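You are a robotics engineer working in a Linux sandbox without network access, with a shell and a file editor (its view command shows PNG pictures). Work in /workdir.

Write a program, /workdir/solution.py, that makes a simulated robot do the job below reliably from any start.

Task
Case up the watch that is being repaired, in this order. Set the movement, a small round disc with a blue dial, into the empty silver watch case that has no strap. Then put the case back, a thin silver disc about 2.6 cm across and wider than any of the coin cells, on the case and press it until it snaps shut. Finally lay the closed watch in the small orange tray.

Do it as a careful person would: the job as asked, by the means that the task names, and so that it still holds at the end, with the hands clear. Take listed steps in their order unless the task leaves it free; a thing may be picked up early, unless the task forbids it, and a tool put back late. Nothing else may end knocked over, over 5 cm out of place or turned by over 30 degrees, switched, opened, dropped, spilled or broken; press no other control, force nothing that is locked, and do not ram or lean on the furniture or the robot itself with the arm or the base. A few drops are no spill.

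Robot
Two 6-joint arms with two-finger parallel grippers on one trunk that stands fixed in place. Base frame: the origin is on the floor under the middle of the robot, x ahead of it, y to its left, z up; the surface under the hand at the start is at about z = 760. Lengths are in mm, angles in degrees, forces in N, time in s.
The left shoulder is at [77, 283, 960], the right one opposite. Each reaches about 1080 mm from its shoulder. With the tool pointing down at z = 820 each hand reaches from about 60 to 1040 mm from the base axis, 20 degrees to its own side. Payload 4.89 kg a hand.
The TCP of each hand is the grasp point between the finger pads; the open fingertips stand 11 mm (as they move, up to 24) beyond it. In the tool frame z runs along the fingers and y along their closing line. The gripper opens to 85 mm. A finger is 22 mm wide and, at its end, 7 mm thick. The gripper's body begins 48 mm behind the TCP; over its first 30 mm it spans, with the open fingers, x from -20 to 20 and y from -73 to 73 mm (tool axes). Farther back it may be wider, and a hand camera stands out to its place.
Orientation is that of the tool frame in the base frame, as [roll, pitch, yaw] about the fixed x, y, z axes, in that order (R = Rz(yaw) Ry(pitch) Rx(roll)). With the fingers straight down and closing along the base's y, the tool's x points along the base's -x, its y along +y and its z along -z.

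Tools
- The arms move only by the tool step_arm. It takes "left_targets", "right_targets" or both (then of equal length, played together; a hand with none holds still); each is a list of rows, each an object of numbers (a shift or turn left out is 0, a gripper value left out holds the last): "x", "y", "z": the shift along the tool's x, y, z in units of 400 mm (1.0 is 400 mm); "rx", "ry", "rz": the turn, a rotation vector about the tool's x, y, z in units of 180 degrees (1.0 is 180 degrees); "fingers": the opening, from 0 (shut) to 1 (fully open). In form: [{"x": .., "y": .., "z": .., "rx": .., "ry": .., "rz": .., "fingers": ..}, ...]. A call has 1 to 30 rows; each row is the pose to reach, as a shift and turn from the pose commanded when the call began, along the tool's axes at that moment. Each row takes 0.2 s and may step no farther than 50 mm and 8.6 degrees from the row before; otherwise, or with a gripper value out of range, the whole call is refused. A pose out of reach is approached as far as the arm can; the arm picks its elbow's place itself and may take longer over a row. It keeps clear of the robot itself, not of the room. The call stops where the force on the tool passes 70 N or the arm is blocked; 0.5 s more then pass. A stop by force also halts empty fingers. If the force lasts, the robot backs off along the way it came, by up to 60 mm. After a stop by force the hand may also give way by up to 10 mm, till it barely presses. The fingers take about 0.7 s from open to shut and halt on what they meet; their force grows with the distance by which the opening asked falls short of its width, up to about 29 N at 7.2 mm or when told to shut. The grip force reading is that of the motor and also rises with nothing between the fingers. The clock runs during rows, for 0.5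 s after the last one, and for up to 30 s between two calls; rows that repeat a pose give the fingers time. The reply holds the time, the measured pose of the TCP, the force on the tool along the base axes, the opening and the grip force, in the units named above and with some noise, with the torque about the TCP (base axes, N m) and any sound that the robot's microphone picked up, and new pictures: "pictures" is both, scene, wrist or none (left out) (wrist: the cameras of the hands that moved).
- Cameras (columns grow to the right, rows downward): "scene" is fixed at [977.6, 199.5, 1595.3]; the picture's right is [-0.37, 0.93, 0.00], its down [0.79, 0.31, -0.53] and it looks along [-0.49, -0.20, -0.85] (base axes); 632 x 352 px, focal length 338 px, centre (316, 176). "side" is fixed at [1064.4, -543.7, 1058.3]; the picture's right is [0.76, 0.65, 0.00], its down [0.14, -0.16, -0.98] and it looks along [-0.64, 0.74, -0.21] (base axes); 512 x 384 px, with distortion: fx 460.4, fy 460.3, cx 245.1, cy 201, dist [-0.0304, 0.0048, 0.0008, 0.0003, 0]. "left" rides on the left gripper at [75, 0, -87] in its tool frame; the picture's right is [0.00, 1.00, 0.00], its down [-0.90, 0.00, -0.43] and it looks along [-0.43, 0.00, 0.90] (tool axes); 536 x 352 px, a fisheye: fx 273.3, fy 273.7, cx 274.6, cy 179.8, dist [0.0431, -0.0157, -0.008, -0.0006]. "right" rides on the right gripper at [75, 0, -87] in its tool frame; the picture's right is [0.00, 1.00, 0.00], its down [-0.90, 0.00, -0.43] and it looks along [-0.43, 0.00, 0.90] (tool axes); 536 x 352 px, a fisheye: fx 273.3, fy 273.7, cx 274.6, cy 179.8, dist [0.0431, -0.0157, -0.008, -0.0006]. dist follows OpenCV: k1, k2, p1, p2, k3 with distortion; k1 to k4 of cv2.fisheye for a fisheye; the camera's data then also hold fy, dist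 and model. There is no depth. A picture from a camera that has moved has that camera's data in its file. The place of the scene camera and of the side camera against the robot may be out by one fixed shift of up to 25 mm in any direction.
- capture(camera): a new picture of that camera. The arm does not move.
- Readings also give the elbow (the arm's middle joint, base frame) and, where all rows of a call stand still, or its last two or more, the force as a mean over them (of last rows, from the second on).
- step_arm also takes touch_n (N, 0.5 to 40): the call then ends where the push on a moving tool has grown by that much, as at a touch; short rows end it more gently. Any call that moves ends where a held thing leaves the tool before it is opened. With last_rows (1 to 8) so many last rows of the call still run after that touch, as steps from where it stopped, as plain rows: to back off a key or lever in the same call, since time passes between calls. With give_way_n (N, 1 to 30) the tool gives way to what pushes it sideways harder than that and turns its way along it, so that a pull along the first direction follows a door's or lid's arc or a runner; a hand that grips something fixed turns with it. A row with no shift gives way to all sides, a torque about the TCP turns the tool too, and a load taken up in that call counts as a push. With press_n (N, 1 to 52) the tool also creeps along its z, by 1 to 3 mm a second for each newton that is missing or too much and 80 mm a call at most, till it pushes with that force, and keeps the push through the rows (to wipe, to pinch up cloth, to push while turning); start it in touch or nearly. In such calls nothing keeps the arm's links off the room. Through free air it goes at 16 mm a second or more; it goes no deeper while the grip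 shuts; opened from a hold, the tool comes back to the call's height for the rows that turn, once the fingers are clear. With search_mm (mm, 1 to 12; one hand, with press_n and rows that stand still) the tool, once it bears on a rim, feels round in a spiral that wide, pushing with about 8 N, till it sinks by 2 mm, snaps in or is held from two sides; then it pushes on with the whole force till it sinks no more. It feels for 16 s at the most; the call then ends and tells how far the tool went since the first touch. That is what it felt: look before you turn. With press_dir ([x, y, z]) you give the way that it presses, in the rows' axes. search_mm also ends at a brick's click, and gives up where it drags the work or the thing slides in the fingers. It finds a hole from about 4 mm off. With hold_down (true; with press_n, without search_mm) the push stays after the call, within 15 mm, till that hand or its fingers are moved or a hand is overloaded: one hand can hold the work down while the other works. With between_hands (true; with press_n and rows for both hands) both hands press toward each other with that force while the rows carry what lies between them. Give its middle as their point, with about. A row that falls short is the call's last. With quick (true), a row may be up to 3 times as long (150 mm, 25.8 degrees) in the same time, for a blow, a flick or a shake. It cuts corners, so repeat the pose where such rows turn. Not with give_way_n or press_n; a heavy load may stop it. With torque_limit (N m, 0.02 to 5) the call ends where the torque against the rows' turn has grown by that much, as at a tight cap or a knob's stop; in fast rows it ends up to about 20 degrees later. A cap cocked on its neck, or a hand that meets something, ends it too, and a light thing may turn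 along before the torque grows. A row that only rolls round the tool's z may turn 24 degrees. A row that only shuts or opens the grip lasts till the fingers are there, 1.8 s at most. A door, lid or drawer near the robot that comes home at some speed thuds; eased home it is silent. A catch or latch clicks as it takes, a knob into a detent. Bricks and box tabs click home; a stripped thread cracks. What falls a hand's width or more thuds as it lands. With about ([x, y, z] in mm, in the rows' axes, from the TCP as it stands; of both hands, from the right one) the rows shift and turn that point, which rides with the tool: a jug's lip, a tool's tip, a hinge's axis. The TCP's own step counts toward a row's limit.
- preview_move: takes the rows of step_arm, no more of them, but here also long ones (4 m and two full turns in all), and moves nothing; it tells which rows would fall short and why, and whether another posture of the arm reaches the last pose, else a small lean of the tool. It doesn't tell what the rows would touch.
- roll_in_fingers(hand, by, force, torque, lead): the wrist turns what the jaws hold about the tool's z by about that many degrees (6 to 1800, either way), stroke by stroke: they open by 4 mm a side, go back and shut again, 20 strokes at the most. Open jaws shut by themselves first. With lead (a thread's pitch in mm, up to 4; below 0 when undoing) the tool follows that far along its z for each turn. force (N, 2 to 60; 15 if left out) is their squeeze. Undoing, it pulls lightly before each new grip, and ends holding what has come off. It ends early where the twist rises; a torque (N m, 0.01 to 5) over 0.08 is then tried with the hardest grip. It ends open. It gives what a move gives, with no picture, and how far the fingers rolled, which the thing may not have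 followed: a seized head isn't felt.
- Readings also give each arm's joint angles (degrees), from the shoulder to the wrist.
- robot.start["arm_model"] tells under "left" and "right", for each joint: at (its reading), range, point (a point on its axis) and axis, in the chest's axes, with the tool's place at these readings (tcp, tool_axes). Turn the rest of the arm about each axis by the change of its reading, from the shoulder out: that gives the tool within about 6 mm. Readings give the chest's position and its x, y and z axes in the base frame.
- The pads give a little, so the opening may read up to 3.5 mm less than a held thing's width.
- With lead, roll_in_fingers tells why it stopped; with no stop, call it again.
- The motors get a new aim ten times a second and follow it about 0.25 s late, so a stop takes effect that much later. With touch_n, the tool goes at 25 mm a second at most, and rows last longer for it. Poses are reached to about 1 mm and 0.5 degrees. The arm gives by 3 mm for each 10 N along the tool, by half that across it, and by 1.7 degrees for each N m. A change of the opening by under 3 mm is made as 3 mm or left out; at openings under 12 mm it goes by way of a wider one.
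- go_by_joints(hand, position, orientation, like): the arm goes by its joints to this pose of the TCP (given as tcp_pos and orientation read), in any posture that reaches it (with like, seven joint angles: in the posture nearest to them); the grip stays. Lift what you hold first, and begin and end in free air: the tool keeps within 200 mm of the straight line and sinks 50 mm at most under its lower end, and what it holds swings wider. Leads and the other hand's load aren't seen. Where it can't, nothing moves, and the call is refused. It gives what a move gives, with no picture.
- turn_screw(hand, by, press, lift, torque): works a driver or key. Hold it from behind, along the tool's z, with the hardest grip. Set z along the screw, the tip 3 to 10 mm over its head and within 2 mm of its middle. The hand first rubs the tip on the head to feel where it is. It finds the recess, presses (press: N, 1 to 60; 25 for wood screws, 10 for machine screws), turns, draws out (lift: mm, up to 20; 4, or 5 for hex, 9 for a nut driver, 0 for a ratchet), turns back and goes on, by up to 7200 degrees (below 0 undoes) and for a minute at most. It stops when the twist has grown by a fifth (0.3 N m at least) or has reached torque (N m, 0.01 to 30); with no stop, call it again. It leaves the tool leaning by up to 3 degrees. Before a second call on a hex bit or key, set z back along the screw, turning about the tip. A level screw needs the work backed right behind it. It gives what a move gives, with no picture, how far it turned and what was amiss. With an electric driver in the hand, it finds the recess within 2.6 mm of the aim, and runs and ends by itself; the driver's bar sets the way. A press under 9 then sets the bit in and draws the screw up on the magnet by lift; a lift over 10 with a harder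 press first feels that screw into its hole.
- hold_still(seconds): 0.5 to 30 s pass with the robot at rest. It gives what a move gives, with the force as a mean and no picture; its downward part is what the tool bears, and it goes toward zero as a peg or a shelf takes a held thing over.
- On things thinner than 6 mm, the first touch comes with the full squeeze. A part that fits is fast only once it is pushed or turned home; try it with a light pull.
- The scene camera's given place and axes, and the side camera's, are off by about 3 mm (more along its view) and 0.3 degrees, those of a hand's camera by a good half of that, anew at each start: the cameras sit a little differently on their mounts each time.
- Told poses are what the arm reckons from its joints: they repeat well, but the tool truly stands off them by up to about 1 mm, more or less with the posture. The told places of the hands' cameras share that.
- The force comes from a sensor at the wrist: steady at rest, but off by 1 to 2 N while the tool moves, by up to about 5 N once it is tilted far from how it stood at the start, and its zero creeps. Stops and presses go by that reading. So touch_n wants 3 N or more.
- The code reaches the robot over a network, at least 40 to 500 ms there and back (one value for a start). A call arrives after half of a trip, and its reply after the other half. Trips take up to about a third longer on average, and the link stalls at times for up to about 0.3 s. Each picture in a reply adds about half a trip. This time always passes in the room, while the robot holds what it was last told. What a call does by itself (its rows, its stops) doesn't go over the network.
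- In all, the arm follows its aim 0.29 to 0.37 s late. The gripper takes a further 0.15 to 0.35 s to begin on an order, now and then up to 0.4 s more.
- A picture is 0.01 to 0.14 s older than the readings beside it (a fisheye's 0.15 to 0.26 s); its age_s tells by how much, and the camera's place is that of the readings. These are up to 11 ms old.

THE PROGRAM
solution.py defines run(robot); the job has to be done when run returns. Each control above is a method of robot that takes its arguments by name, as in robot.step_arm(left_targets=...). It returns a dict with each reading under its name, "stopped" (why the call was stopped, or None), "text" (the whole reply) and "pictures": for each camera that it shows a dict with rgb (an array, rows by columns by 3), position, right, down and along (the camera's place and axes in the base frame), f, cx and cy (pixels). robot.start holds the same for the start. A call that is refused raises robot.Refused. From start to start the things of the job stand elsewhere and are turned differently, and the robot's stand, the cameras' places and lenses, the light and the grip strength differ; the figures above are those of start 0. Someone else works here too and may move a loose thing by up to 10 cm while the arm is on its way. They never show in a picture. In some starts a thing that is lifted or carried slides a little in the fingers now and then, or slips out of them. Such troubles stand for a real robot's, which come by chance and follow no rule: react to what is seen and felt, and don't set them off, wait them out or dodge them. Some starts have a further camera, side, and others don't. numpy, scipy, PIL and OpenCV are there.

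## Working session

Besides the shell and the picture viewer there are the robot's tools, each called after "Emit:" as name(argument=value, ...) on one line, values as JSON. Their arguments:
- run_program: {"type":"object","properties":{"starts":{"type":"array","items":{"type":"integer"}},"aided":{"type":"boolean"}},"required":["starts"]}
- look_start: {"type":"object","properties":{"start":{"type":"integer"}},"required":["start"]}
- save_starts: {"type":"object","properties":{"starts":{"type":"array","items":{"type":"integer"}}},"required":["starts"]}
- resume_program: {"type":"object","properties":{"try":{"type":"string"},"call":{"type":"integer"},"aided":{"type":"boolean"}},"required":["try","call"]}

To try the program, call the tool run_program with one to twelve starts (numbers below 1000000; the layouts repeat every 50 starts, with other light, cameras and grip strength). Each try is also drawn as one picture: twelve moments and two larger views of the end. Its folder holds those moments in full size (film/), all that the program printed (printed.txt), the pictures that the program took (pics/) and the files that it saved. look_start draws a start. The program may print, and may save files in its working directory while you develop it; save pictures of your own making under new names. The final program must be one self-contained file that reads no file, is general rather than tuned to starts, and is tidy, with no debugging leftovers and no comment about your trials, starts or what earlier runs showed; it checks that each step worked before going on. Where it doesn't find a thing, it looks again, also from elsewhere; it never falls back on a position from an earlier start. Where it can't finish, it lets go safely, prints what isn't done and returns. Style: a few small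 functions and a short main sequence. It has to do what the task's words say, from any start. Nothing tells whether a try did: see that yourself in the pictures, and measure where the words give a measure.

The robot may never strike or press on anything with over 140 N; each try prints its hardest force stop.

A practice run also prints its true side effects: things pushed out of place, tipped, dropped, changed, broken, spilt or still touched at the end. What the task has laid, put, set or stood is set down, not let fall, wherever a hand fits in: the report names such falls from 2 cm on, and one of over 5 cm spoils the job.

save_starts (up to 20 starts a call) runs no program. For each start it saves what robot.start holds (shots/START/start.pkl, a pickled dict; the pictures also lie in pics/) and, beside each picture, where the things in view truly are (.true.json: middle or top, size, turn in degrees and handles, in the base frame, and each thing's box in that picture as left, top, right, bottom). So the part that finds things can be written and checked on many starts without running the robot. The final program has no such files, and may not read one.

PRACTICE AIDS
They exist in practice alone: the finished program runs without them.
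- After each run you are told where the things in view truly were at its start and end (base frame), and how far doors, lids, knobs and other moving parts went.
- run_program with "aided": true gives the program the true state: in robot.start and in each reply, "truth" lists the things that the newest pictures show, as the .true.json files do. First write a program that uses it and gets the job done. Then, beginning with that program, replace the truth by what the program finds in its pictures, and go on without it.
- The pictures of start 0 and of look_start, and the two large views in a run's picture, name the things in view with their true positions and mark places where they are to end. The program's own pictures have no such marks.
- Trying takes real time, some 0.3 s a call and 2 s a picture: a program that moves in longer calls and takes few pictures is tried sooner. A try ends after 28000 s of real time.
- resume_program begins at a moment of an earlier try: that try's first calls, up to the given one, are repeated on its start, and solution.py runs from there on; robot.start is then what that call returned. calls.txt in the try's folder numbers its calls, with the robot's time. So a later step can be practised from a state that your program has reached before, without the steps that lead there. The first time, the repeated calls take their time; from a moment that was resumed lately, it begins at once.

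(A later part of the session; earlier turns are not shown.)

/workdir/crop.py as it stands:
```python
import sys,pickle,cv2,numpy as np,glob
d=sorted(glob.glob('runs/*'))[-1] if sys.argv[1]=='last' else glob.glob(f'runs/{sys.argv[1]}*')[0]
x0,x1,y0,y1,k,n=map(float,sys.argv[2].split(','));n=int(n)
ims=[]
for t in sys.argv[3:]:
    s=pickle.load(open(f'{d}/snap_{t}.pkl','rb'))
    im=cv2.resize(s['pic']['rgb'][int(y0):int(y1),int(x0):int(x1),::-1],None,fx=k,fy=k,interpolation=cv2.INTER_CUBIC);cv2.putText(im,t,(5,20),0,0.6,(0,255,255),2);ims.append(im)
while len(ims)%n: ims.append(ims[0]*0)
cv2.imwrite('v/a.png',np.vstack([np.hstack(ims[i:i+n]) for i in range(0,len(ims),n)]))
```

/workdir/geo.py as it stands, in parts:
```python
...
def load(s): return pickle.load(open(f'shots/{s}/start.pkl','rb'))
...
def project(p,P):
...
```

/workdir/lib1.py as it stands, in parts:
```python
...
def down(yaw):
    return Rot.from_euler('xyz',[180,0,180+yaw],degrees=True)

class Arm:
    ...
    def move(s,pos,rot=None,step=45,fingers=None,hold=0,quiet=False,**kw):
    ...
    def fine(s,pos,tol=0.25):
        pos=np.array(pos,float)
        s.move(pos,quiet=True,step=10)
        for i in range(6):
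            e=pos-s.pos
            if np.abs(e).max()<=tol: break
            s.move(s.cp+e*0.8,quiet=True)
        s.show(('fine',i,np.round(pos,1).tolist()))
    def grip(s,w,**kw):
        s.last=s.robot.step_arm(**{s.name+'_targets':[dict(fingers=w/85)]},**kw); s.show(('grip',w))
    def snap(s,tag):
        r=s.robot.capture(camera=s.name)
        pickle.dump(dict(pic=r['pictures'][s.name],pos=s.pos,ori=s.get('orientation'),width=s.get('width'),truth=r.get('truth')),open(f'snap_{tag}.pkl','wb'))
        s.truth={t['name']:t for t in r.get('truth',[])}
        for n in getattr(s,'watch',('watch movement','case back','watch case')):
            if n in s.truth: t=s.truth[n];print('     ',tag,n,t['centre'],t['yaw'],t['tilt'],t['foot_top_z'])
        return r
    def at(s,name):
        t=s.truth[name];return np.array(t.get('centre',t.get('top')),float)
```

Emit:
run_program(starts=[3], aided=true)

```text
start 3: the program ran to its end; ended at 177 s after 120 calls; force stops 0; side effects: none; picture: runs/008_start3/film.png
truly, at the start (base frame, mm): watch movement middle [817.0, 59.0, 762.0], turned 90.0 degrees; watch case well top [433.0, -77.0, 763.0], turned -32.0 degrees; watch case middle [433.0, -77.0, 763.0], turned 46.0 degrees; orange parts tray top [413.0, 24.0, 763.0], turned -56.0 degrees; lid middle [515.0, -425.0, 970.0], turned 90.0 degrees; stopped watch middle [520.0, 280.0, 765.0], turned 176.0 degrees; blue watch short strap middle [518.0, 227.0, 762.0], turned to -0.0 degrees (shut -100.0, open 35.0); eyeglass loupe middle [550.0, -250.0, 776.0], turned 90.0 degrees; blue watch long strap middle [526.0, 344.0, 762.0], turned to -0.1 degrees (shut -100.0, open 35.0); water bottle middle [515.0, -425.0, 866.0], turned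 90.0 degrees; movement holder middle [525.0, -185.0, 765.0], turned 90.0 degrees; press lever middle [739.0, 216.0, 850.0], turned to 0.0 degrees (shut -59.0, open 7.0); case back middle [365.0, 170.0, 771.0], turned 90.0 degrees; tape roll middle [683.0, -148.0, 784.0], turned 90.0 degrees; cell box lid middle [656.0, 166.0, 781.0], turned to -0.0 degrees (shut 0.0, open 150.0); black cap middle [365.0, 170.0, 765.0], turned 90.0 degrees
truly, at the end (base frame, mm): watch movement middle [818.0, 58.0, 762.0], turned 90.0 degrees; watch case well top [433.0, -77.0, 763.0], turned -32.0 degrees; watch case middle [433.0, -77.0, 763.0], turned 46.0 degrees; orange parts tray top [413.0, 24.0, 763.0], turned -56.0 degrees; winding crown middle [796.0, 60.0, 761.0], turned 98.0 degrees; stand foot middle [748.0, 35.0, 771.0], turned 71.0 degrees; empty lighter middle [752.0, 93.0, 765.0], turned 73.0 degrees; blue strap middle [833.0, -12.0, 761.0], turned 78.0 degrees; buckle strap middle [855.0, -13.0, 761.0], turned 83.0 degrees; grey screwdriver middle [835.0, 132.0, 763.0], turned 80.0 degrees; green watch long strap middle [725.0, 59.0, 771.0], turned to -0.0 degrees (shut -25.0, open 70.0); blue strap end middle [828.0, -39.0, 761.0], turned to -0.0 degrees (shut -100.0, open 100.0); tweezer leaf middle [830.0, 160.0, 764.0], turned to -0.0 degrees (shut 0.0, open 4.0); black tweezers middle [823.0, 151.0, 764.0], turned 75.0 degrees; buckle strap end middle [852.0, -39.0, 761.0], turned to -0.3 degrees (shut -100.0, open 100.0); green watch middle [719.0, 127.0, 772.0], turned 145.0 degrees
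truly, parts that move: blue watch short strap turns from -100 (shut) to 35 (open) degrees: -0 at the start, -0 to -0 on the way, -0 at the end; blue watch long strap turns from -100 (shut) to 35 (open) degrees: -0.1 at the start, -0.1 to -0.1 on the way, -0.1 at the end; press lever turns from -59 (shut) to 7 (open) degrees: 0 at the start, 0 to 0 on the way, 0 at the end; cell box lid turns from 0 (shut) to 150 (open) degrees: -0 at the start, -0 to -0 on the way, -0 at the end; press ram slides from -14 (shut) to 2 (open) mm: 0 at the start, 0 to 0 on the way, 0 at the end; bar box lid turns from 0 (shut) to 170 (open) degrees: -0 at the start, -0 to -0 on the way, -0 at the end; tester arm turns from 0 (shut) to 36 (open) degrees: -0 at the start, -0 to -0 on the way, -0 at the end; green watch long strap turns from -25 (shut) to 70 (open) degrees: -0 at the start, -0 to -0 on the way, -0 at the end
69.9 798.6] F [0.4, 0.2, 0.1] w 25.6 42.7  []
      b790.5_0 case back [365.0, 170.0, 778.0] 90.0 0 [778.0, 779.0]
99.4 ('grip', 34) at [365.1 169.7 790.6] F [0.2, 0.4, 0.4] w 34.0 0.0  []
100.7 ('fine', 0, [365.0, 170.0, 791.5]) at [365.  169.8 791.6] F [0.0, 0.5, 0.1] w 34.0 0.1  []
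102.7 ('grip', 0) at [365.  169.8 791.6] F [-0.2, 0.3, 0.3] w 25.6 43.1  []
104.2 [365.  170.  799.5] at [365.1 170.  799.6] F [0.2, 0.0, -0.3] w 25.6 43.0  []
      b791.5_0 case back [365.0, 170.0, 778.0] 90.0 0 [778.0, 779.0]
108.2 ('grip', 34) at [365.  169.9 792.4] F [-0.2, 0.2, 0.4] w 34.0 0.0  []
      m60 watch movement [817.0, 59.0, 762.0] 90.0 0 [760.0, 765.0]
121.8 [817.  59. 779.] at [817.4  59.  784.2] F [0.2, 0.2, 1.1] w 26.0 0.5 stopped in row 15 (left hand): the force on the tool changed []
129.9 ('fine', 5, [817.0, 59.0, 784.5]) at [817.3  58.9 784.5] F [0.3, 0.0, -0.1] w 26.0 0.0  []
131.8 ('grip', 18) at [817.3  58.9 784.8] F [-0.4, -0.2, 0.6] w 20.8 19.9  []
133.3 [816.5  58.8 792.3] at [817.2  58.9 793. ] F [0.3, 0.1, 0.2] w 20.8 20.2  []
      m784.5_18 watch movement [817.0, 59.0, 770.0] 90.0 0 [768.0, 773.0]
137.8 ('grip', 26) at [817.3  58.8 785. ] F [0.0, 0.0, 0.6] w 26.0 0.0  []
140.5 ('fine', 1, [817.0, 59.0, 784.5]) at [817.3  58.8 784.5] F [0.0, 0.0, 1.4] w 26.0 0.1  []
142.2 ('grip', 0) at [817.3  58.8 784.9] F [0.4, 0.8, 1.5] w 20.8 42.7  []
143.8 [816.8  59.2 792.1] at [817.1  58.7 792.5] F [-0.1, 0.0, 0.0] w 20.8 43.3  []
      m784.5_0 watch movement [817.0, 59.0, 770.0] 90.0 0 [768.0, 773.0]
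147.7 ('grip', 26) at [817.8  59.3 784.8] F [-0.1, 0.1, 0.3] w 25.6 0.0  []
157.1 ('fine', 5, [817.0, 59.0, 785.0]) at [817.9  59.3 786. ] F [0.3, 0.0, 0.1] w 25.6 0.0  []
158.6 ('grip', 18) at [817.9  59.2 787.7] F [-0.7, 0.5, 3.5] w 17.6 0.1  []
160.1 [816.4  59.3 793.2] at [817.7  59.2 793.5] F [0.5, -0.2, -0.2] w 17.6 0.0  []
      m785.0_18 watch movement [818.0, 59.0, 762.0] 90.0 0 [760.0, 765.0]
163.9 ('grip', 26) at [817.8  59.  785.8] F [0.5, 0.0, -0.2] w 25.6 0.0  []
168.0 ('fine', 2, [817.0, 59.0, 785.0]) at [816.8  58.8 784.7] F [0.2, 0.2, 0.4] w 25.6 0.1  []
169.9 ('grip', 0) at [816.8  58.8 784.7] F [0.4, 0.2, 0.2] w 20.8 42.5  []
171.4 [815.6  58.7 792.6] at [816.9  58.4 792.9] F [0.1, -0.2, -0.4] w 20.8 43.4  []
      m785.0_0 watch movement [818.0, 58.0, 771.0] 90.0 0 [768.0, 773.0]
175.4 ('grip', 26) at [816.9  58.7 784.9] F [0.4, -0.4, 0.6] w 25.6 0.1  []
176.8 [817.  59. 822.] at [817.9  59.3 822.2] F [0.3, 0.1, -0.5] w 25.6 0.1  []
```

```bash
cd /workdir; d=$(ls -d runs/* | tail -1); grep -vE "'grip', (34|26)" $d/printed.txt | cut -c1-130 | head -36
```

```text
      hi watch movement [817.0, 59.0, 762.0] 90.0 0 [760.0, 765.0]
      hi case back [365.0, 170.0, 771.0] 90.0 0 [770.0, 771.0]
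      hi watch case [433.0, -77.0, 763.0] 46.0 0 [760.0, 767.0]
17.1 ('fine', 5, [365.0, 170.0, 787.0]) at [364.4 169.6 786.9] F [-0.1, 0.3, 0.5] w 34.4 0.1  []
19.1 ('grip', 23) at [364.4 169.6 786.9] F [-0.1, 0.4, 0.4] w 25.6 16.8  []
20.6 [364.1 170.1 794.7] at [364.2 169.7 794.5] F [-0.4, -0.1, -0.1] w 25.6 16.7  []
      b787_23 case back [365.0, 170.0, 778.0] 90.0 0 [777.0, 779.0]
25.9 ('fine', 0, [365.0, 170.0, 787.0]) at [365.2 170.2 787. ] F [0.0, -0.2, 0.3] w 34.4 0.1  []
27.7 ('grip', 0) at [365.2 170.2 787.1] F [0.0, 0.1, 0.3] w 25.6 42.5  []
29.2 [365. 170. 795.] at [365.7 169.3 795.3] F [0.5, 0.7, -0.4] w 25.6 43.0  []
      b787_0 case back [365.0, 169.0, 778.0] 90.0 0 [778.0, 779.0]
42.6 ('fine', 5, [365.0, 170.0, 789.0]) at [365.4 170.5 789.2] F [0.1, 0.2, -0.2] w 34.0 0.1  []
44.6 ('grip', 23) at [365.4 170.4 789.2] F [0.1, 0.2, 0.1] w 25.6 16.9  []
46.1 [364.7 170.7 797. ] at [365.5 170.7 797. ] F [-0.3, 0.3, -0.4] w 25.6 16.1  []
      b789_23 case back [365.0, 171.0, 778.0] 90.0 0 [778.0, 779.0]
59.4 ('fine', 5, [365.0, 170.0, 789.0]) at [364.5 169.8 788.4] F [0.2, 0.3, 0.3] w 34.4 0.0  []
61.4 ('grip', 0) at [364.6 169.8 788.5] F [0.0, 0.7, 0.2] w 25.6 42.4  []
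62.9 [364.4 169.8 796.9] at [364.4 169.8 796.4] F [0.2, 0.1, -0.4] w 25.6 42.4  []
      b789_0 case back [364.0, 170.0, 778.0] 90.0 0 [778.0, 779.0]
76.2 ('fine', 5, [365.0, 170.0, 790.5]) at [365.6 169.7 790.7] F [0.2, 0.4, 0.4] w 34.0 0.0  []
78.1 ('grip', 23) at [365.6 169.6 790.7] F [0.0, 0.3, 0.3] w 25.6 16.9  []
79.6 [364.8 170.2 798.6] at [365.4 169.9 798.4] F [0.0, 0.1, -0.2] w 25.6 16.7  []
      b790.5_23 case back [365.0, 170.0, 778.0] 90.0 0 [778.0, 779.0]
91.8 ('fine', 5, [365.0, 170.0, 790.5]) at [365.3 169.8 790.5] F [0.6, 0.4, 0.2] w 34.8 0.2  []
93.9 ('grip', 0) at [365.3 169.8 790.5] F [0.4, 0.2, 0.0] w 25.6 43.0  []
95.4 [364.7 170.2 798.3] at [365.1 169.9 798.6] F [0.4, 0.2, 0.1] w 25.6 42.7  []
      b790.5_0 case back [365.0, 170.0, 778.0] 90.0 0 [778.0, 779.0]
100.7 ('fine', 0, [365.0, 170.0, 791.5]) at [365.  169.8 791.6] F [0.0, 0.5, 0.1] w 34.0 0.1  []
102.7 ('grip', 0) at [365.  169.8 791.6] F [-0.2, 0.3, 0.3] w 25.6 43.1  []
104.2 [365.  170.  799.5] at [365.1 170.  799.6] F [0.2, 0.0, -0.3] w 25.6 43.0  []
      b791.5_0 case back [365.0, 170.0, 778.0] 90.0 0 [778.0, 779.0]
      m60 watch movement [817.0, 59.0, 762.0] 90.0 0 [760.0, 765.0]
121.8 [817.  59. 779.] at [817.4  59.  784.2] F [0.2, 0.2, 1.1] w 26.0 0.5 stopped in row 15 (left hand): the force on the tool ch
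129.9 ('fine', 5, [817.0, 59.0, 784.5]) at [817.3  58.9 784.5] F [0.3, 0.0, -0.1] w 26.0 0.0  []
131.8 ('grip', 18) at [817.3  58.9 784.8] F [-0.4, -0.2, 0.6] w 20.8 19.9  []
133.3 [816.5  58.8 792.3] at [817.2  58.9 793. ] F [0.3, 0.1, 0.2] w 20.8 20.2  []
```

```bash
cd /workdir; cat > main0.py <<'E'
def run(robot):
    L=Arm(robot,'left');R=Arm(robot,'right')
    R.move([450,-450,1100],down(0),quiet=True)
    L.move([400,100,1050],down(0),fingers=26,quiet=True); L.snap('hi'); mov=L.at('watch movement'); back=np.array([365,170,771.])
    L.watch=['watch movement']
    L.move(mov+[0,0,240],down(-30),quiet=True)
    L.move(mov+[0,0,60],quiet=True); L.snap('m60'); mov=L.at('watch movement')
    L.fine(mov+[0,0,27],.4); L.snap('m0')
    L.move(L.cp-[0,0,9],step=.5,touch_n=3)
    L.grip(0); L.snap('m1')
    L.move(L.cp+[0,0,30],step=10,quiet=True); L.snap('m2')
    L.move(L.cp+[0,0,150],quiet=True); 
    case=L.at('watch case'); L.watch=['watch movement','watch case','case back']
    L.move(case+[30,0,150],down(0),quiet=True); L.move(case+[30,0,50],quiet=True); L.snap('c1'); case=L.at('watch case')
    L.move(case+[30,0,35],quiet=True); L.snap('c2'); case=L.at('watch case')
    L.fine([*case[:2],795]); L.snap('c3')
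    L.move([*L.cp[:2],784],step=0.5,touch_n=3); L.snap('c4')
    L.grip(25); L.move(L.cp+[0,0,20],step=10); L.snap('c5')
    L.move(case+[50,0,50],quiet=True); L.snap('c6')
    L.move(back+[0,0,60],fingers=34,quiet=True); L.snap('b0'); back=L.at('case back')
    L.fine([*back[:2],790.5],.4); L.snap('b1')
    L.grip(0); L.snap('b2'); L.move(L.cp+[0,0,30],step=10,quiet=True); L.snap('b3')
    L.move(case+[35,0,50],quiet=True); L.snap('b4'); case=L.at('watch case')
    L.fine([*case[:2],796]); L.snap('b5')
    L.move([*L.cp[:2],783],step=0.5,touch_n=3); L.snap('b6')
    L.grip(31); L.move(L.cp+[0,0,20],step=10); L.snap('b7')
    L.grip(0); L.fine([*case[:2],796]); L.move([*L.cp[:2],786],step=0.5,touch_n=3)
    for f in (10,20,30,40,50):
        L.move(L.cp,hold=6,press_n=f)
    L.move(L.cp+[0,0,40],step=10); L.grip(36); L.snap('b8')
E
cat lib1.py main0.py > solution.py
```

```text
(no output)
```

Emit:
run_program(starts=[3], aided=true)

```text
start 3: the program ran to its end; ended at 124 s after 77 calls; force stops 0; side effects: none; picture: runs/009_start3/film.png
truly, at the start (base frame, mm): watch movement middle [817.0, 59.0, 762.0], turned 90.0 degrees; watch case well top [433.0, -77.0, 763.0], turned -32.0 degrees; watch case middle [433.0, -77.0, 763.0], turned 46.0 degrees; orange parts tray top [413.0, 24.0, 763.0], turned -56.0 degrees; lid middle [515.0, -425.0, 970.0], turned 90.0 degrees; stopped watch middle [520.0, 280.0, 765.0], turned 176.0 degrees; blue watch short strap middle [518.0, 227.0, 762.0], turned to -0.0 degrees (shut -100.0, open 35.0); eyeglass loupe middle [550.0, -250.0, 776.0], turned 90.0 degrees; blue watch long strap middle [526.0, 344.0, 762.0], turned to -0.1 degrees (shut -100.0, open 35.0); water bottle middle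 [515.0, -425.0, 866.0], turned 90.0 degrees; movement holder middle [525.0, -185.0, 765.0], turned 90.0 degrees; press lever middle [739.0, 216.0, 850.0], turned to 0.0 degrees (shut -59.0, open 7.0); case back middle [365.0, 170.0, 771.0], turned 90.0 degrees; tape roll middle [683.0, -148.0, 784.0], turned 90.0 degrees; cell box lid middle [656.0, 166.0, 781.0], turned to -0.0 degrees (shut 0.0, open 150.0); black cap middle [365.0, 170.0, 765.0], turned 90.0 degrees
truly, at the end (base frame, mm): watch movement middle [436.0, -79.0, 765.0], turned 122.0 degrees; watch case well top [436.0, -79.0, 763.0], turned -32.0 degrees; watch case middle [436.0, -79.0, 763.0], turned 46.0 degrees; orange parts tray top [413.0, 24.0, 763.0], turned -56.0 degrees; case back middle [436.0, -79.0, 768.0], turned 84.0 degrees; parts tray middle [413.0, 24.0, 769.0], turned -60.0 degrees; bar box lid middle [529.0, 0.0, 777.0], turned to -0.0 degrees (shut 0.0, open 170.0); spring bar box middle [528.0, 0.0, 768.0], turned 90.0 degrees; black watch short strap middle [567.0, -92.0, 762.0], turned to 0.6 degrees (shut -100.0, open 35.0); lid middle [515.0, -425.0, 970.0], turned 90.0 degrees; movement holder middle [525.0, -185.0, 765.0], turned 90.0 degrees; black chronograph middle [624.0, -81.0, 766.0], turned 99.0 degrees; eyeglass loupe middle [550.0, -250.0, 776.0], turned 90.0 degrees; strap buckle middle [666.0, -20.0, 764.0], turned 100.0 degrees; black watch head middle [635.0, 56.0, 766.0], turned 120.0 degrees; bracelet watch middle [670.0, 15.0, 773.0], turned 28.0 degrees
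truly, parts that move: blue watch short strap turns from -100 (shut) to 35 (open) degrees: -0 at the start, -0 to -0 on the way, -0 at the end; blue watch long strap turns from -100 (shut) to 35 (open) degrees: -0.1 at the start, -0.1 to -0.1 on the way, -0.1 at the end; press lever turns from -59 (shut) to 7 (open) degrees: 0 at the start, 0 to 0 on the way, 0 at the end; cell box lid turns from 0 (shut) to 150 (open) degrees: -0 at the start, -0 to -0 on the way, -0 at the end; press ram slides from -14 (shut) to 2 (open) mm: 0 at the start, 0 to 0 on the way, 0 at the end; bar box lid turns from 0 (shut) to 170 (open) degrees: -0 at the start, -0 to -0 on the way, -0 at the end; tester arm turns from 0 (shut) to 36 (open) degrees: -0 at the start, -0 to -0 on the way, -0 at the end; green watch long strap turns from -25 (shut) to 70 (open) degrees: -0 at the start, -0 to -0 on the way, -0 at the end
.0] 90.0 0 [770.0, 771.0]
      b3 watch movement [433.0, -77.0, 765.0] 121.0 7 [761.0, 769.0]
      b3 watch case [433.0, -77.0, 763.0] 46.0 0 [760.0, 767.0]
      b3 case back [365.0, 170.0, 801.0] 90.0 0 [800.0, 802.0]
      b4 watch movement [433.0, -77.0, 765.0] 121.0 7 [761.0, 769.0]
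      b4 watch case [433.0, -77.0, 763.0] 46.0 0 [760.0, 767.0]
      b4 case back [469.0, -77.0, 793.0] 90.0 0 [792.0, 794.0]
82.4 ('fine', 5, [433.0, -77.0, 796.0]) at [433.4 -77.4 796.1] F [0.2, 0.1, -0.2] w 25.6 41.9  []
      b5 watch movement [433.0, -77.0, 765.0] 121.0 7 [761.0, 769.0]
      b5 watch case [433.0, -77.0, 763.0] 46.0 0 [760.0, 767.0]
      b5 case back [433.0, -77.0, 776.0] 90.0 0 [776.0, 777.0]
87.1 [432.5 -77.2 783. ] at [433.6 -77.7 790.8] F [0.4, 0.3, 0.7] w 25.6 42.9 stopped in row 15 (left hand): the force on the tool changed []
      b6 watch movement [433.0, -77.0, 765.0] 121.0 7 [761.0, 769.0]
      b6 watch case [433.0, -77.0, 763.0] 46.0 0 [760.0, 767.0]
      b6 case back [434.0, -77.0, 771.0] 90.0 0 [770.0, 772.0]
89.5 ('grip', 31) at [433.6 -77.7 790.8] F [0.3, 0.2, 0.3] w 31.2 0.0  []
91.0 [432.5 -77.2 810.8] at [432.9 -76.9 810.5] F [0.2, 0.0, 0.0] w 31.2 0.0  []
      b7 watch movement [435.0, -78.0, 765.0] 121.0 7 [761.0, 769.0]
      b7 watch case [435.0, -78.0, 763.0] 46.0 0 [760.0, 767.0]
      b7 case back [435.0, -78.0, 769.0] 84.0 0 [768.0, 769.0]
93.8 ('grip', 0) at [433.  -76.9 810.5] F [0.2, 0.0, -0.1] w 0.0 33.0  []
103.3 ('fine', 5, [433.0, -77.0, 796.0]) at [433.1 -77.  795.5] F [0.5, 0.2, 0.4] w 0.0 32.4  []
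106.3 [432.6 -77.1 786. ] at [433.3 -77.2 793.6] F [0.0, -0.2, 0.8] w 0.0 33.6 stopped in row 10 (left hand): the force on the tool changed []
108.8 [432.6 -77.1 793.6] at [433.6 -77.7 793.3] F [-2.0, 1.3, 9.6] w 0.0 32.9  []
111.3 [433.6 -77.7 793.3] at [433.8 -77.9 792.9] F [-2.7, 1.9, 20.8] w 0.0 33.2  []
113.9 [433.8 -77.9 792.9] at [434.6 -78.5 792.7] F [-3.1, 2.4, 29.4] w 0.0 33.4  []
116.4 [434.6 -78.5 792.7] at [434.8 -79.2 792.6] F [-3.2, 3.9, 40.6] w 0.0 32.7  []
119.0 [434.8 -79.2 792.6] at [435.1 -79.5 791.7] F [-4.3, 5.0, 51.9] w 0.0 33.2  ['heard: snap']
120.9 [435.1 -79.5 831.7] at [432.7 -77.1 809.2] F [0.2, 0.1, 0.4] w 0.0 32.4  []
122.8 ('grip', 36) at [432.8 -77.2 809.3] F [0.2, 0.0, 0.0] w 36.0 0.1  []
      b8 watch movement [436.0, -79.0, 765.0] 122.0 6 [761.0, 769.0]
      b8 watch case [436.0, -79.0, 763.0] 46.0 0 [760.0, 767.0]
      b8 case back [436.0, -79.0, 768.0] 84.0 0 [767.0, 768.0]
```

```bash
cd /workdir; d=$(ls -d runs/* | tail -1); cat $d/printed.txt | cut -c1-150 | head -34 | tail -30;  python3 crop.py last 215,345,150,280,2.4,4 m1 c2 c4 c5 b4 b6 b7 b8
```

```text
16.7 ('fine', 3, [817.0, 59.0, 789.0]) at [817.2  58.6 788.8] F [0.5, 0.1, 0.2] w 26.0 0.1  []
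      m0 watch movement [817.0, 59.0, 762.0] 90.0 0 [760.0, 765.0]
21.0 [816.7  58.8 779.8] at [817.1  58.6 784.2] F [-0.2, -0.1, 1.5] w 26.0 0.2 stopped in row 13 (left hand): the force on the tool changed []
22.9 ('grip', 0) at [817.1  58.5 784.5] F [-0.2, -0.2, 1.6] w 21.2 42.9  []
      m1 watch movement [817.0, 58.0, 763.0] 90.0 0 [760.0, 765.0]
      m2 watch movement [818.0, 59.0, 792.0] 90.0 0 [790.0, 795.0]
      c1 watch movement [464.0, -77.0, 790.0] 120.0 0 [788.0, 793.0]
      c1 watch case [433.0, -77.0, 763.0] 46.0 0 [760.0, 767.0]
      c2 watch movement [464.0, -77.0, 776.0] 120.0 0 [773.0, 778.0]
      c2 watch case [433.0, -77.0, 763.0] 46.0 0 [760.0, 767.0]
45.4 ('fine', 5, [433.0, -77.0, 795.0]) at [433.4 -77.1 794.5] F [0.0, -0.1, 0.2] w 21.2 43.1  []
      c3 watch movement [433.0, -77.0, 773.0] 120.0 0 [770.0, 775.0]
      c3 watch case [433.0, -77.0, 763.0] 46.0 0 [760.0, 767.0]
      c3 case back [365.0, 170.0, 771.0] 90.0 0 [770.0, 771.0]
49.6 [432.8 -76.7 784. ] at [433.4 -76.7 791.2] F [-0.2, 0.3, 0.4] w 21.2 42.9 stopped in row 12 (left hand): the force on the tool changed []
      c4 watch movement [433.0, -77.0, 769.0] 120.0 0 [767.0, 772.0]
      c4 watch case [433.0, -77.0, 763.0] 46.0 0 [760.0, 767.0]
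      c4 case back [365.0, 170.0, 771.0] 90.0 0 [770.0, 771.0]
52.0 ('grip', 25) at [433.4 -76.8 791.2] F [-0.1, 0.2, -0.3] w 24.8 0.1  []
53.5 [432.8 -76.7 811.2] at [433.  -76.4 811. ] F [-0.3, 0.1, -0.6] w 24.8 0.1  []
      c5 watch movement [433.0, -77.0, 765.0] 121.0 7 [761.0, 769.0]
      c5 watch case [433.0, -77.0, 763.0] 46.0 0 [760.0, 767.0]
      c5 case back [365.0, 170.0, 771.0] 90.0 0 [770.0, 771.0]
      c6 watch movement [433.0, -77.0, 765.0] 121.0 7 [761.0, 769.0]
      c6 watch case [433.0, -77.0, 763.0] 46.0 0 [760.0, 767.0]
      b0 watch movement [433.0, -77.0, 765.0] 121.0 7 [761.0, 769.0]
      b0 watch case [433.0, -77.0, 763.0] 46.0 0 [760.0, 767.0]
      b0 case back [365.0, 170.0, 771.0] 90.0 0 [770.0, 771.0]
61.9 ('fine', 0, [365.0, 170.0, 790.5]) at [365.3 169.7 790.4] F [0.2, 0.5, 0.8] w 33.6 0.1  []
      b1 watch movement [433.0, -77.0, 765.0] 121.0 7 [761.0, 769.0]
```

View /workdir/v/a.png

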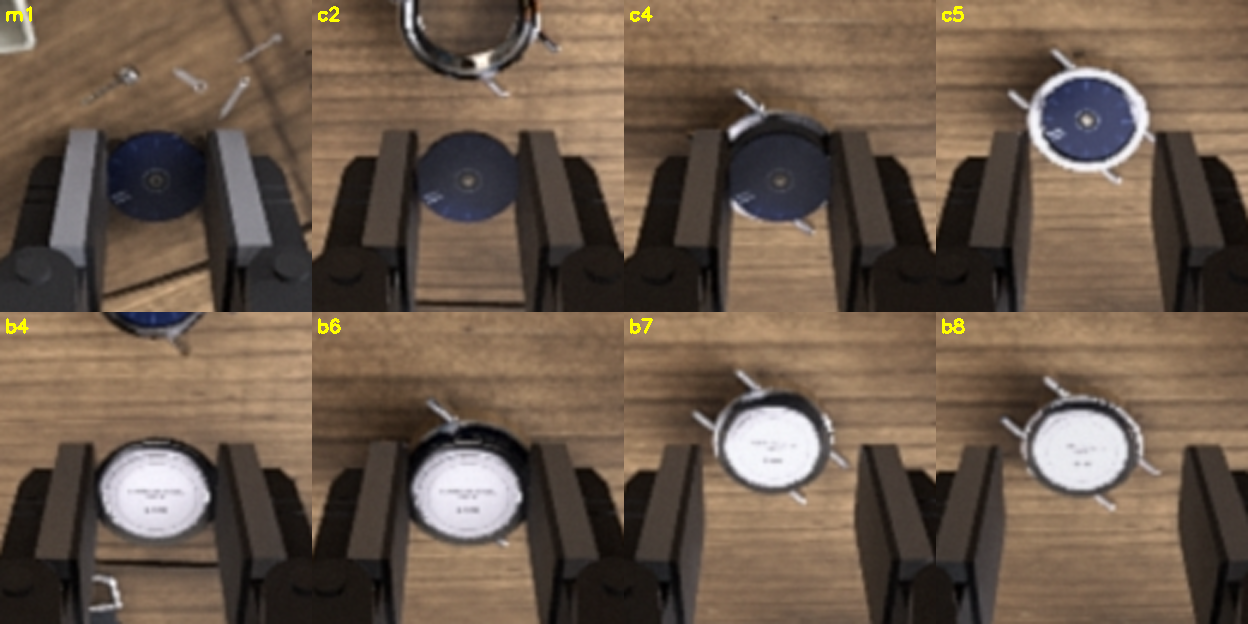

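```bash
cd /workdir; sed -n 20,40p runs/009_start3/calls.txt | tr '\n' ';'; cat > main0.py <<'E'
def run(robot):
    L=Arm(robot,'left'); L.cr=down(0); L.watch=['watch movement','watch case']
    L.snap('a'); case=L.at('watch case')
    for dx,dy in ((0,0),(8,0),(-8,0),(0,6),(0,-6)):
        L.move(case+[dx,dy,33],fingers=0,quiet=True); L.move(case+[dx,dy,24],step=.5,touch_n=3)
        L.move(L.cp,hold=4,press_n=8); L.move(L.cp+[0,0,12],quiet=True); L.snap(f'p{dx}_{dy}')
    L.move(case+[55,0,25],fingers=60,quiet=True); L.snap('z0')
    L.move(case+[-40,0,25],quiet=True); L.snap('z1')
E
cat lib1.py main0.py > solution.py
```

```text
20 33.1 s capture;21 34.7 s step_arm;22 35.1 s capture;23 37.3 s step_arm;24 38.7 s step_arm;25 40.0 s step_arm;26 41.3 s step_arm;27 42.7 s step_arm;28 44.0 s step_arm;29 45.4 s step_arm;30 45.9 s capture;31 49.6 s step_arm;32 50.1 s capture;33 52.0 s step_arm;34 53.5 s step_arm;35 54.0 s capture;36 55.8 s step_arm;37 56.2 s capture;38 59.1 s step_arm;39 59.5 s capture;40 61.9 s step_arm;
```

Emit:
resume_program(try="runs/009_start3", call=34, aided=true)

```text
start 3: the program ran to its end; ended at 106 s after 30 calls; force stops 1, the hardest at 70 N; side effects: none; picture: runs/010_start3/film.png
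truly, at the start (base frame, mm): watch movement middle [817.0, 59.0, 762.0], turned 90.0 degrees; watch case well top [433.0, -77.0, 763.0], turned -32.0 degrees; watch case middle [433.0, -77.0, 763.0], turned 46.0 degrees; orange parts tray top [413.0, 24.0, 763.0], turned -56.0 degrees; lid middle [515.0, -425.0, 970.0], turned 90.0 degrees; stopped watch middle [520.0, 280.0, 765.0], turned 176.0 degrees; blue watch short strap middle [518.0, 227.0, 762.0], turned to -0.0 degrees (shut -100.0, open 35.0); eyeglass loupe middle [550.0, -250.0, 776.0], turned 90.0 degrees; blue watch long strap middle [526.0, 344.0, 762.0], turned to -0.1 degrees (shut -100.0, open 35.0); water bottle middle [515.0, -425.0, 866.0], turned 90.0 degrees; movement holder middle [525.0, -185.0, 765.0], turned 90.0 degrees; press lever middle [739.0, 216.0, 850.0], turned to 0.0 degrees (shut -59.0, open 7.0); case back middle [365.0, 170.0, 771.0], turned 90.0 degrees; tape roll middle [683.0, -148.0, 784.0], turned 90.0 degrees; cell box lid middle [656.0, 166.0, 781.0], turned to -0.0 degrees (shut 0.0, open 150.0); black cap middle [365.0, 170.0, 765.0], turned 90.0 degrees
truly, at the end (base frame, mm): watch movement middle [434.0, -77.0, 765.0], turned 121.0 degrees; watch case well top [433.0, -78.0, 763.0], turned -33.0 degrees; watch case middle [433.0, -78.0, 763.0], turned 45.0 degrees; orange parts tray top [413.0, 24.0, 763.0], turned -56.0 degrees; parts tray middle [413.0, 24.0, 769.0], turned -60.0 degrees; lid middle [515.0, -425.0, 970.0], turned 90.0 degrees; bar box lid middle [529.0, 0.0, 777.0], turned to -0.0 degrees (shut 0.0, open 170.0); spring bar box middle [528.0, 0.0, 768.0], turned 90.0 degrees; movement holder middle [525.0, -185.0, 765.0], turned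 90.0 degrees; black watch short strap middle [567.0, -92.0, 762.0], turned to 0.6 degrees (shut -100.0, open 35.0); black chronograph middle [624.0, -81.0, 766.0], turned 99.0 degrees; eyeglass loupe middle [550.0, -250.0, 776.0], turned 90.0 degrees; case back middle [365.0, 170.0, 771.0], turned 90.0 degrees; black cap middle [365.0, 170.0, 765.0], turned 90.0 degrees; water bottle middle [515.0, -425.0, 866.0], turned 90.0 degrees; black watch head middle [635.0, 56.0, 766.0], turned 120.0 degrees
truly, parts that move: blue watch short strap turns from -100 (shut) to 35 (open) degrees: -0 at the start, -0 to -0 on the way, -0 at the end; blue watch long strap turns from -100 (shut) to 35 (open) degrees: -0.1 at the start, -0.1 to -0.1 on the way, -0.1 at the end; press lever turns from -59 (shut) to 7 (open) degrees: 0 at the start, 0 to 0 on the way, 0 at the end; cell box lid turns from 0 (shut) to 150 (open) degrees: -0 at the start, -0 to -0 on the way, -0 at the end; press ram slides from -14 (shut) to 2 (open) mm: 0 at the start, 0 to 0 on the way, 0 at the end; bar box lid turns from 0 (shut) to 170 (open) degrees: -0 at the start, -0 to -0 on the way, -0 at the end; tester arm turns from 0 (shut) to 36 (open) degrees: -0 at the start, -0 to -0 on the way, -0 at the end; green watch long strap turns from -25 (shut) to 70 (open) degrees: -0 at the start, -0 to -0 on the way, -0 at the end
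se [433.0, -77.0, 763.0] 46.0 0 [760.0, 767.0]
60.3 [433. -77. 787.] at [434.  -77.9 791.2] F [0.0, 0.5, 1.2] w 0.0 35.0 stopped in row 15 (left hand): the force on the tool changed []
62.1 [433.  -77.  791.2] at [434.3 -78.3 791.4] F [0.1, -0.2, 2.4] w 4.0 0.0 stopped in row 5 (left hand): the force on the tool passed i ['stops so far: 1, the hardest at 70 N']
      p0_0 watch movement [433.0, -76.0, 765.0] 121.0 7 [761.0, 769.0]
      p0_0 watch case [433.0, -76.0, 763.0] 45.0 0 [760.0, 767.0]
68.9 [441. -77. 787.] at [441.1 -76.6 791.1] F [-0.1, 0.1, 0.8] w 0.0 0.1 stopped in row 12 (left hand): the force on the tool changed ['stops so far: 1, the hardest at 70 N']
71.7 [441.  -77.  791.1] at [441.7 -77.2 790.7] F [-0.9, 0.8, 7.5] w 0.0 33.5  ['stops so far: 1, the hardest at 70 N']
      p8_0 watch movement [433.0, -77.0, 765.0] 121.0 7 [761.0, 769.0]
      p8_0 watch case [433.0, -77.0, 763.0] 45.0 0 [760.0, 767.0]
78.0 [425. -77. 787.] at [424.  -76.7 791.2] F [0.0, 0.3, -0.1] w 0.0 0.2 stopped in row 7 (left hand): the force on the tool changed  ['stops so far: 1, the hardest at 70 N']
80.2 [425.  -77.  791.2] at [424.5 -77.2 791. ] F [-1.4, 1.4, 7.4] w 0.0 32.8  ['stops so far: 1, the hardest at 70 N']
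      p-8_0 watch movement [434.0, -76.0, 765.0] 123.0 8 [761.0, 770.0]
      p-8_0 watch case [434.0, -77.0, 763.0] 45.0 0 [760.0, 767.0]
86.4 [433. -71. 787.] at [432.7 -70.3 790.9] F [-0.1, -0.1, 0.5] w 0.0 0.2 stopped in row 6 (left hand): the force on the tool changed  ['stops so far: 1, the hardest at 70 N']
88.5 [433.  -71.  790.9] at [433.  -70.4 790.7] F [-1.2, 1.3, 7.7] w 0.0 33.1  ['stops so far: 1, the hardest at 70 N']
      p0_6 watch movement [434.0, -78.0, 765.0] 121.0 7 [761.0, 769.0]
      p0_6 watch case [434.0, -78.0, 763.0] 45.0 0 [760.0, 767.0]
95.2 [433. -83. 787.] at [432.8 -82.9 791. ] F [0.1, 0.4, 0.2] w 0.0 0.0 stopped in row 8 (left hand): the force on the tool changed  ['stops so far: 1, the hardest at 70 N']
97.3 [433. -83. 791.] at [433.  -83.3 790.7] F [-1.1, 1.7, 9.4] w 0.0 32.9  ['stops so far: 1, the hardest at 70 N']
      p0_-6 watch movement [434.0, -77.0, 765.0] 121.0 8 [761.0, 770.0]
      p0_-6 watch case [433.0, -78.0, 763.0] 45.0 0 [760.0, 767.0]
      z0 watch movement [434.0, -77.0, 765.0] 121.0 8 [761.0, 770.0]
      z0 watch case [433.0, -78.0, 763.0] 45.0 0 [760.0, 767.0]
      z1 watch movement [434.0, -77.0, 765.0] 121.0 8 [761.0, 770.0]
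      z1 watch case [433.0, -78.0, 763.0] 45.0 0 [760.0, 767.0]
```

```bash
cd /workdir; python3 - <<'E'
from geo import *
from scipy.spatial.transform import Rotation as Rot
ims=[]
for s,cam,h in ((0,'side','left'),(0,'scene','right'),(11,'scene','right'),(37,'side','right')):
    st=load(s);p=st['pictures'][cam];T=np.array(st[h+'_tcp_pos']);R=Rot.from_euler('xyz',st[h+'_orientation'],degrees=True)
    c=T+R.apply([0,0,-90]);u,v=project(p,c);d=np.linalg.norm(c-p['position']);half=p['f']*170/d;k=400/(2*half)
    M=np.array([[k,0,200-k*u],[0,k,200-k*v]]);im=cv2.warpAffine(p['rgb'][:,:,::-1],M,(400,400),flags=cv2.INTER_CUBIC)
    im=(255*(im/255)**0.6).astype(np.uint8)
    for q,col in (([0,0,0],(0,255,0)),([75,0,-87],(0,0,255)),([-75,0,-87],(255,0,0)),([0,0,-142],(0,255,255)),([0,73,-60],(255,0,255)),([0,-73,-60],(255,0,255))):
        a,b=project(p,T+R.apply(q));cv2.circle(im,(int(200+k*(a-u)),int(200+k*(b-v))),3,col,-1)
    ims.append(im)
st=load(20);a=cv2.resize(st['pictures']['left']['rgb'][:,:,::-1],(800,525),interpolation=cv2.INTER_CUBIC);b=cv2.resize(st['pictures']['side']['rgb'][:,:,::-1],(800,600),interpolation=cv2.INTER_CUBIC)[75:]
cv2.imwrite('v/a.png',np.vstack([np.hstack(ims),np.hstack([a,b])]))
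E
```

```text
(no output)
```

View /workdir/v/a.png

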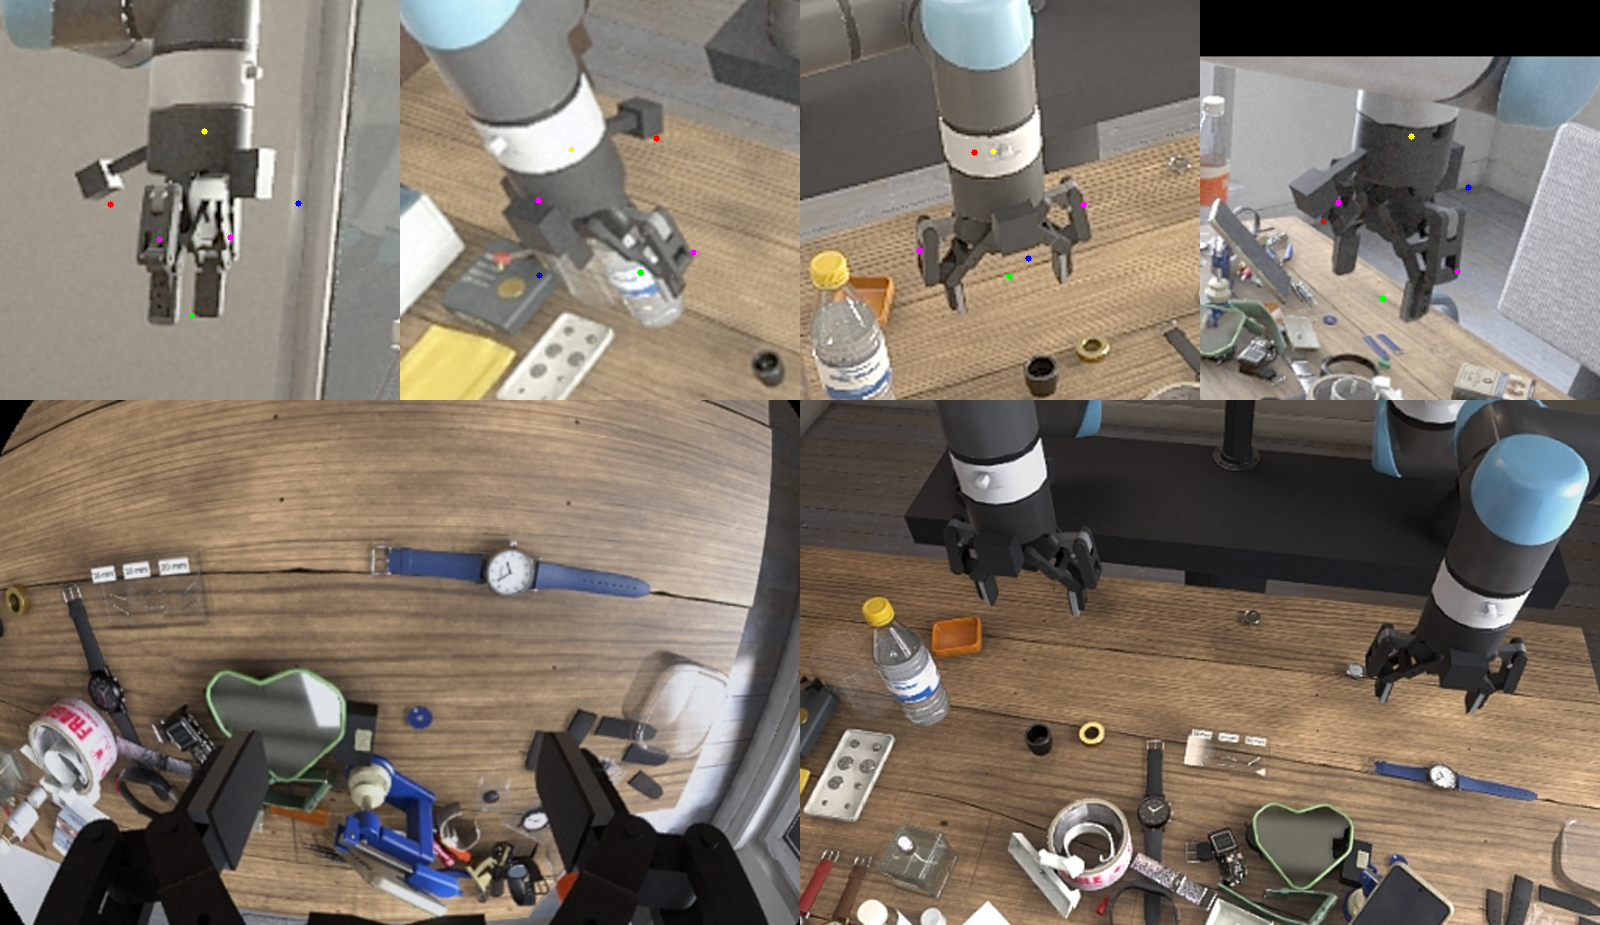

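```bash
cd /workdir; cat > main0.py <<'E'
def run(robot):
    L=Arm(robot,'left'); L.cr=down(0); R=Arm(robot,'right'); R.cr=down(0); R.watch=L.watch=[]
    case=np.array([433,-77,763.])
    L.move([400,50,900],down(90),quiet=True)
    tilt=lambda a: Rot.from_euler('x',a,degrees=True)*down(90)
    L.move([400,0,900],tilt(-90))
    R.move([400,-200,1100],down(-90),quiet=True); R.move([400,-85,900]); R.snap('s0')
    L.move([400,0,900],tilt(-100)); R.snap('s1')
    R.move([400,-140,890]); R.snap('s2')
    L.move([400,100,950],down(90),quiet=True); L.move([400,300,950],down(0),quiet=True)
    R.move(case+[0,-130,60],quiet=True); R.move(case+[0,-60,22]);R.snap('k0'); R.move(case+[0,-10,20]); R.snap('k1'); R.move(case+[0,-10,45],quiet=True); R.move(case+[0,30,45]); R.snap('k2')
E
cat lib1.py main0.py > solution.py
```

```text
(no output)
```

Emit:
resume_program(try="runs/009_start3", call=22, aided=true)

```text
start 3: the program ran to its end; ended at 72 s after 19 calls; force stops 0; side effects: movement is still touched; picture: runs/011_start3/film.png
truly, at the start (base frame, mm): watch movement middle [817.0, 59.0, 762.0], turned 90.0 degrees; watch case well top [433.0, -77.0, 763.0], turned -32.0 degrees; watch case middle [433.0, -77.0, 763.0], turned 46.0 degrees; orange parts tray top [413.0, 24.0, 763.0], turned -56.0 degrees; lid middle [515.0, -425.0, 970.0], turned 90.0 degrees; stopped watch middle [520.0, 280.0, 765.0], turned 176.0 degrees; blue watch short strap middle [518.0, 227.0, 762.0], turned to -0.0 degrees (shut -100.0, open 35.0); eyeglass loupe middle [550.0, -250.0, 776.0], turned 90.0 degrees; blue watch long strap middle [526.0, 344.0, 762.0], turned to -0.1 degrees (shut -100.0, open 35.0); water bottle middle [515.0, -425.0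, 866.0], turned 90.0 degrees; movement holder middle [525.0, -185.0, 765.0], turned 90.0 degrees; press lever middle [739.0, 216.0, 850.0], turned to 0.0 degrees (shut -59.0, open 7.0); case back middle [365.0, 170.0, 771.0], turned 90.0 degrees; tape roll middle [683.0, -148.0, 784.0], turned 90.0 degrees; cell box lid middle [656.0, 166.0, 781.0], turned to -0.0 degrees (shut 0.0, open 150.0); black cap middle [365.0, 170.0, 765.0], turned 90.0 degrees
truly, at the end (base frame, mm): watch movement middle [391.0, 289.0, 1008.0], turned 121.0 degrees; watch case well top [335.0, -81.0, 763.0], turned -39.0 degrees; watch case middle [335.0, -81.0, 763.0], turned 39.0 degrees; orange parts tray top [413.0, 24.0, 763.0], turned -56.0 degrees; parts tray middle [413.0, 24.0, 769.0], turned -60.0 degrees; short spring bar middle [533.0, -37.0, 765.0], turned 74.0 degrees; bar box lid middle [529.0, 0.0, 777.0], turned to -0.0 degrees (shut 0.0, open 170.0); spring bar box middle [528.0, 0.0, 768.0], turned 90.0 degrees; medium spring bar middle [533.0, -1.0, 765.0], turned 102.0 degrees; short spring bar middle [544.0, -37.0, 765.0], turned 60.0 degrees; medium spring bar middle [544.0, -1.0, 765.0], turned 88.0 degrees; long spring bar middle [533.0, 35.0, 765.0], turned 130.0 degrees; long spring bar middle [544.0, 35.0, 765.0], turned 116.0 degrees; black watch short strap middle [567.0, -92.0, 762.0], turned to 0.6 degrees (shut -100.0, open 35.0); movement holder middle [525.0, -185.0, 765.0], turned 90.0 degrees; black chronograph middle [624.0, -81.0, 766.0], turned 99.0 degrees
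truly, parts that move: blue watch short strap turns from -100 (shut) to 35 (open) degrees: -0 at the start, -0 to -0 on the way, -0 at the end; blue watch long strap turns from -100 (shut) to 35 (open) degrees: -0.1 at the start, -0.1 to -0.1 on the way, -0.1 at the end; press lever turns from -59 (shut) to 7 (open) degrees: 0 at the start, 0 to 0 on the way, 0 at the end; cell box lid turns from 0 (shut) to 150 (open) degrees: -0 at the start, -0 to -0 on the way, -0 at the end; press ram slides from -14 (shut) to 2 (open) mm: 0 at the start, 0 to 0 on the way, 0 at the end; bar box lid turns from 0 (shut) to 170 (open) degrees: -0 at the start, -0 to -0 on the way, -0 at the end; tester arm turns from 0 (shut) to 36 (open) degrees: -0 at the start, -0 to -0 on the way, -0 at the end; green watch long strap turns from -25 (shut) to 70 (open) degrees: -0 at the start, -0 to -0 on the way, -0 at the end
43.8 [400.   0. 900.] at [3.960e+02 3.000e-01 9.217e+02] F [-1.8, 2.1, 0.0] w 21.2 43.1 stopped in row 12 (left hand): the arm was blocked (forearm  ['the left forearm leant on something, up to 156 N', 'hardest press of base, trunk or arm so far: 109 N', 'stops so far: 1']
49.7 [400. -85. 900.] at [400.7 -84.2 900.5] F [0.3, 0.0, 0.0] w 85.2 0.0  ['hardest press of base, trunk or arm so far: 109 N', 'stops so far: 1']
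51.9 [400.   0. 900.] at [3.951e+02 3.000e-01 9.236e+02] F [-2.0, 2.4, 0.1] w 21.2 43.4 stopped in row 2 (left hand): the arm was blocked (forearm o ['the left forearm leant on something, up to 46 N', 'hardest press of base, trunk or arm so far: 109 N', 'stops so far: 2']
54.2 [ 400. -140.  890.] at [ 400.6 -139.3  890.5] F [0.2, 0.1, 0.5] w 85.2 0.0  ['the left forearm leant on something, up to 8 N', 'hardest press of base, trunk or arm so far: 109 N', 'stops so far: 2']
65.7 [ 433. -137.  785.] at [ 433.4 -135.9  785.3] F [-0.1, 0.2, 0.3] w 85.2 0.1  ['hardest press of base, trunk or arm so far: 109 N', 'stops so far: 2']
68.0 [433. -87. 783.] at [433.2 -85.9 783.3] F [0.2, -0.1, 0.9] w 85.2 0.1  ['hardest press of base, trunk or arm so far: 109 N', 'stops so far: 2']
71.3 [433. -47. 808.] at [433.2 -46.  808.6] F [0.2, 0.0, 0.2] w 85.2 0.1  ['hardest press of base, trunk or arm so far: 109 N', 'stops so far: 2']
```

```bash
cd /workdir; python3 - <<'E'
import pickle,glob
from geo import *
d=sorted(glob.glob('runs/*'))[-1]
def L(t): return pickle.load(open(f'{d}/snap_{t}.pkl','rb'))
ims=[]
for t in ['s0','s1','s2','k0','k1','k2']:
    s=L(t);P=[400,-22,900] if t[0]=='s' else [433,-77,764]
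    u,v=project(s['pic'],P);k=4.5
    M=np.array([[k,0,210-k*u],[0,k,210-k*v]]);im=cv2.warpAffine(s['pic']['rgb'][:,:,::-1],M,(420,420),flags=cv2.INTER_CUBIC)
    im=(255*(im/255)**0.75).astype(np.uint8);cv2.putText(im,t,(5,25),0,0.8,(0,255,255),2);ims.append(im)
cv2.imwrite('v/a.png',np.vstack([np.hstack(ims[:3]),np.hstack(ims[3:])]))
E
```

```text
(no output)
```

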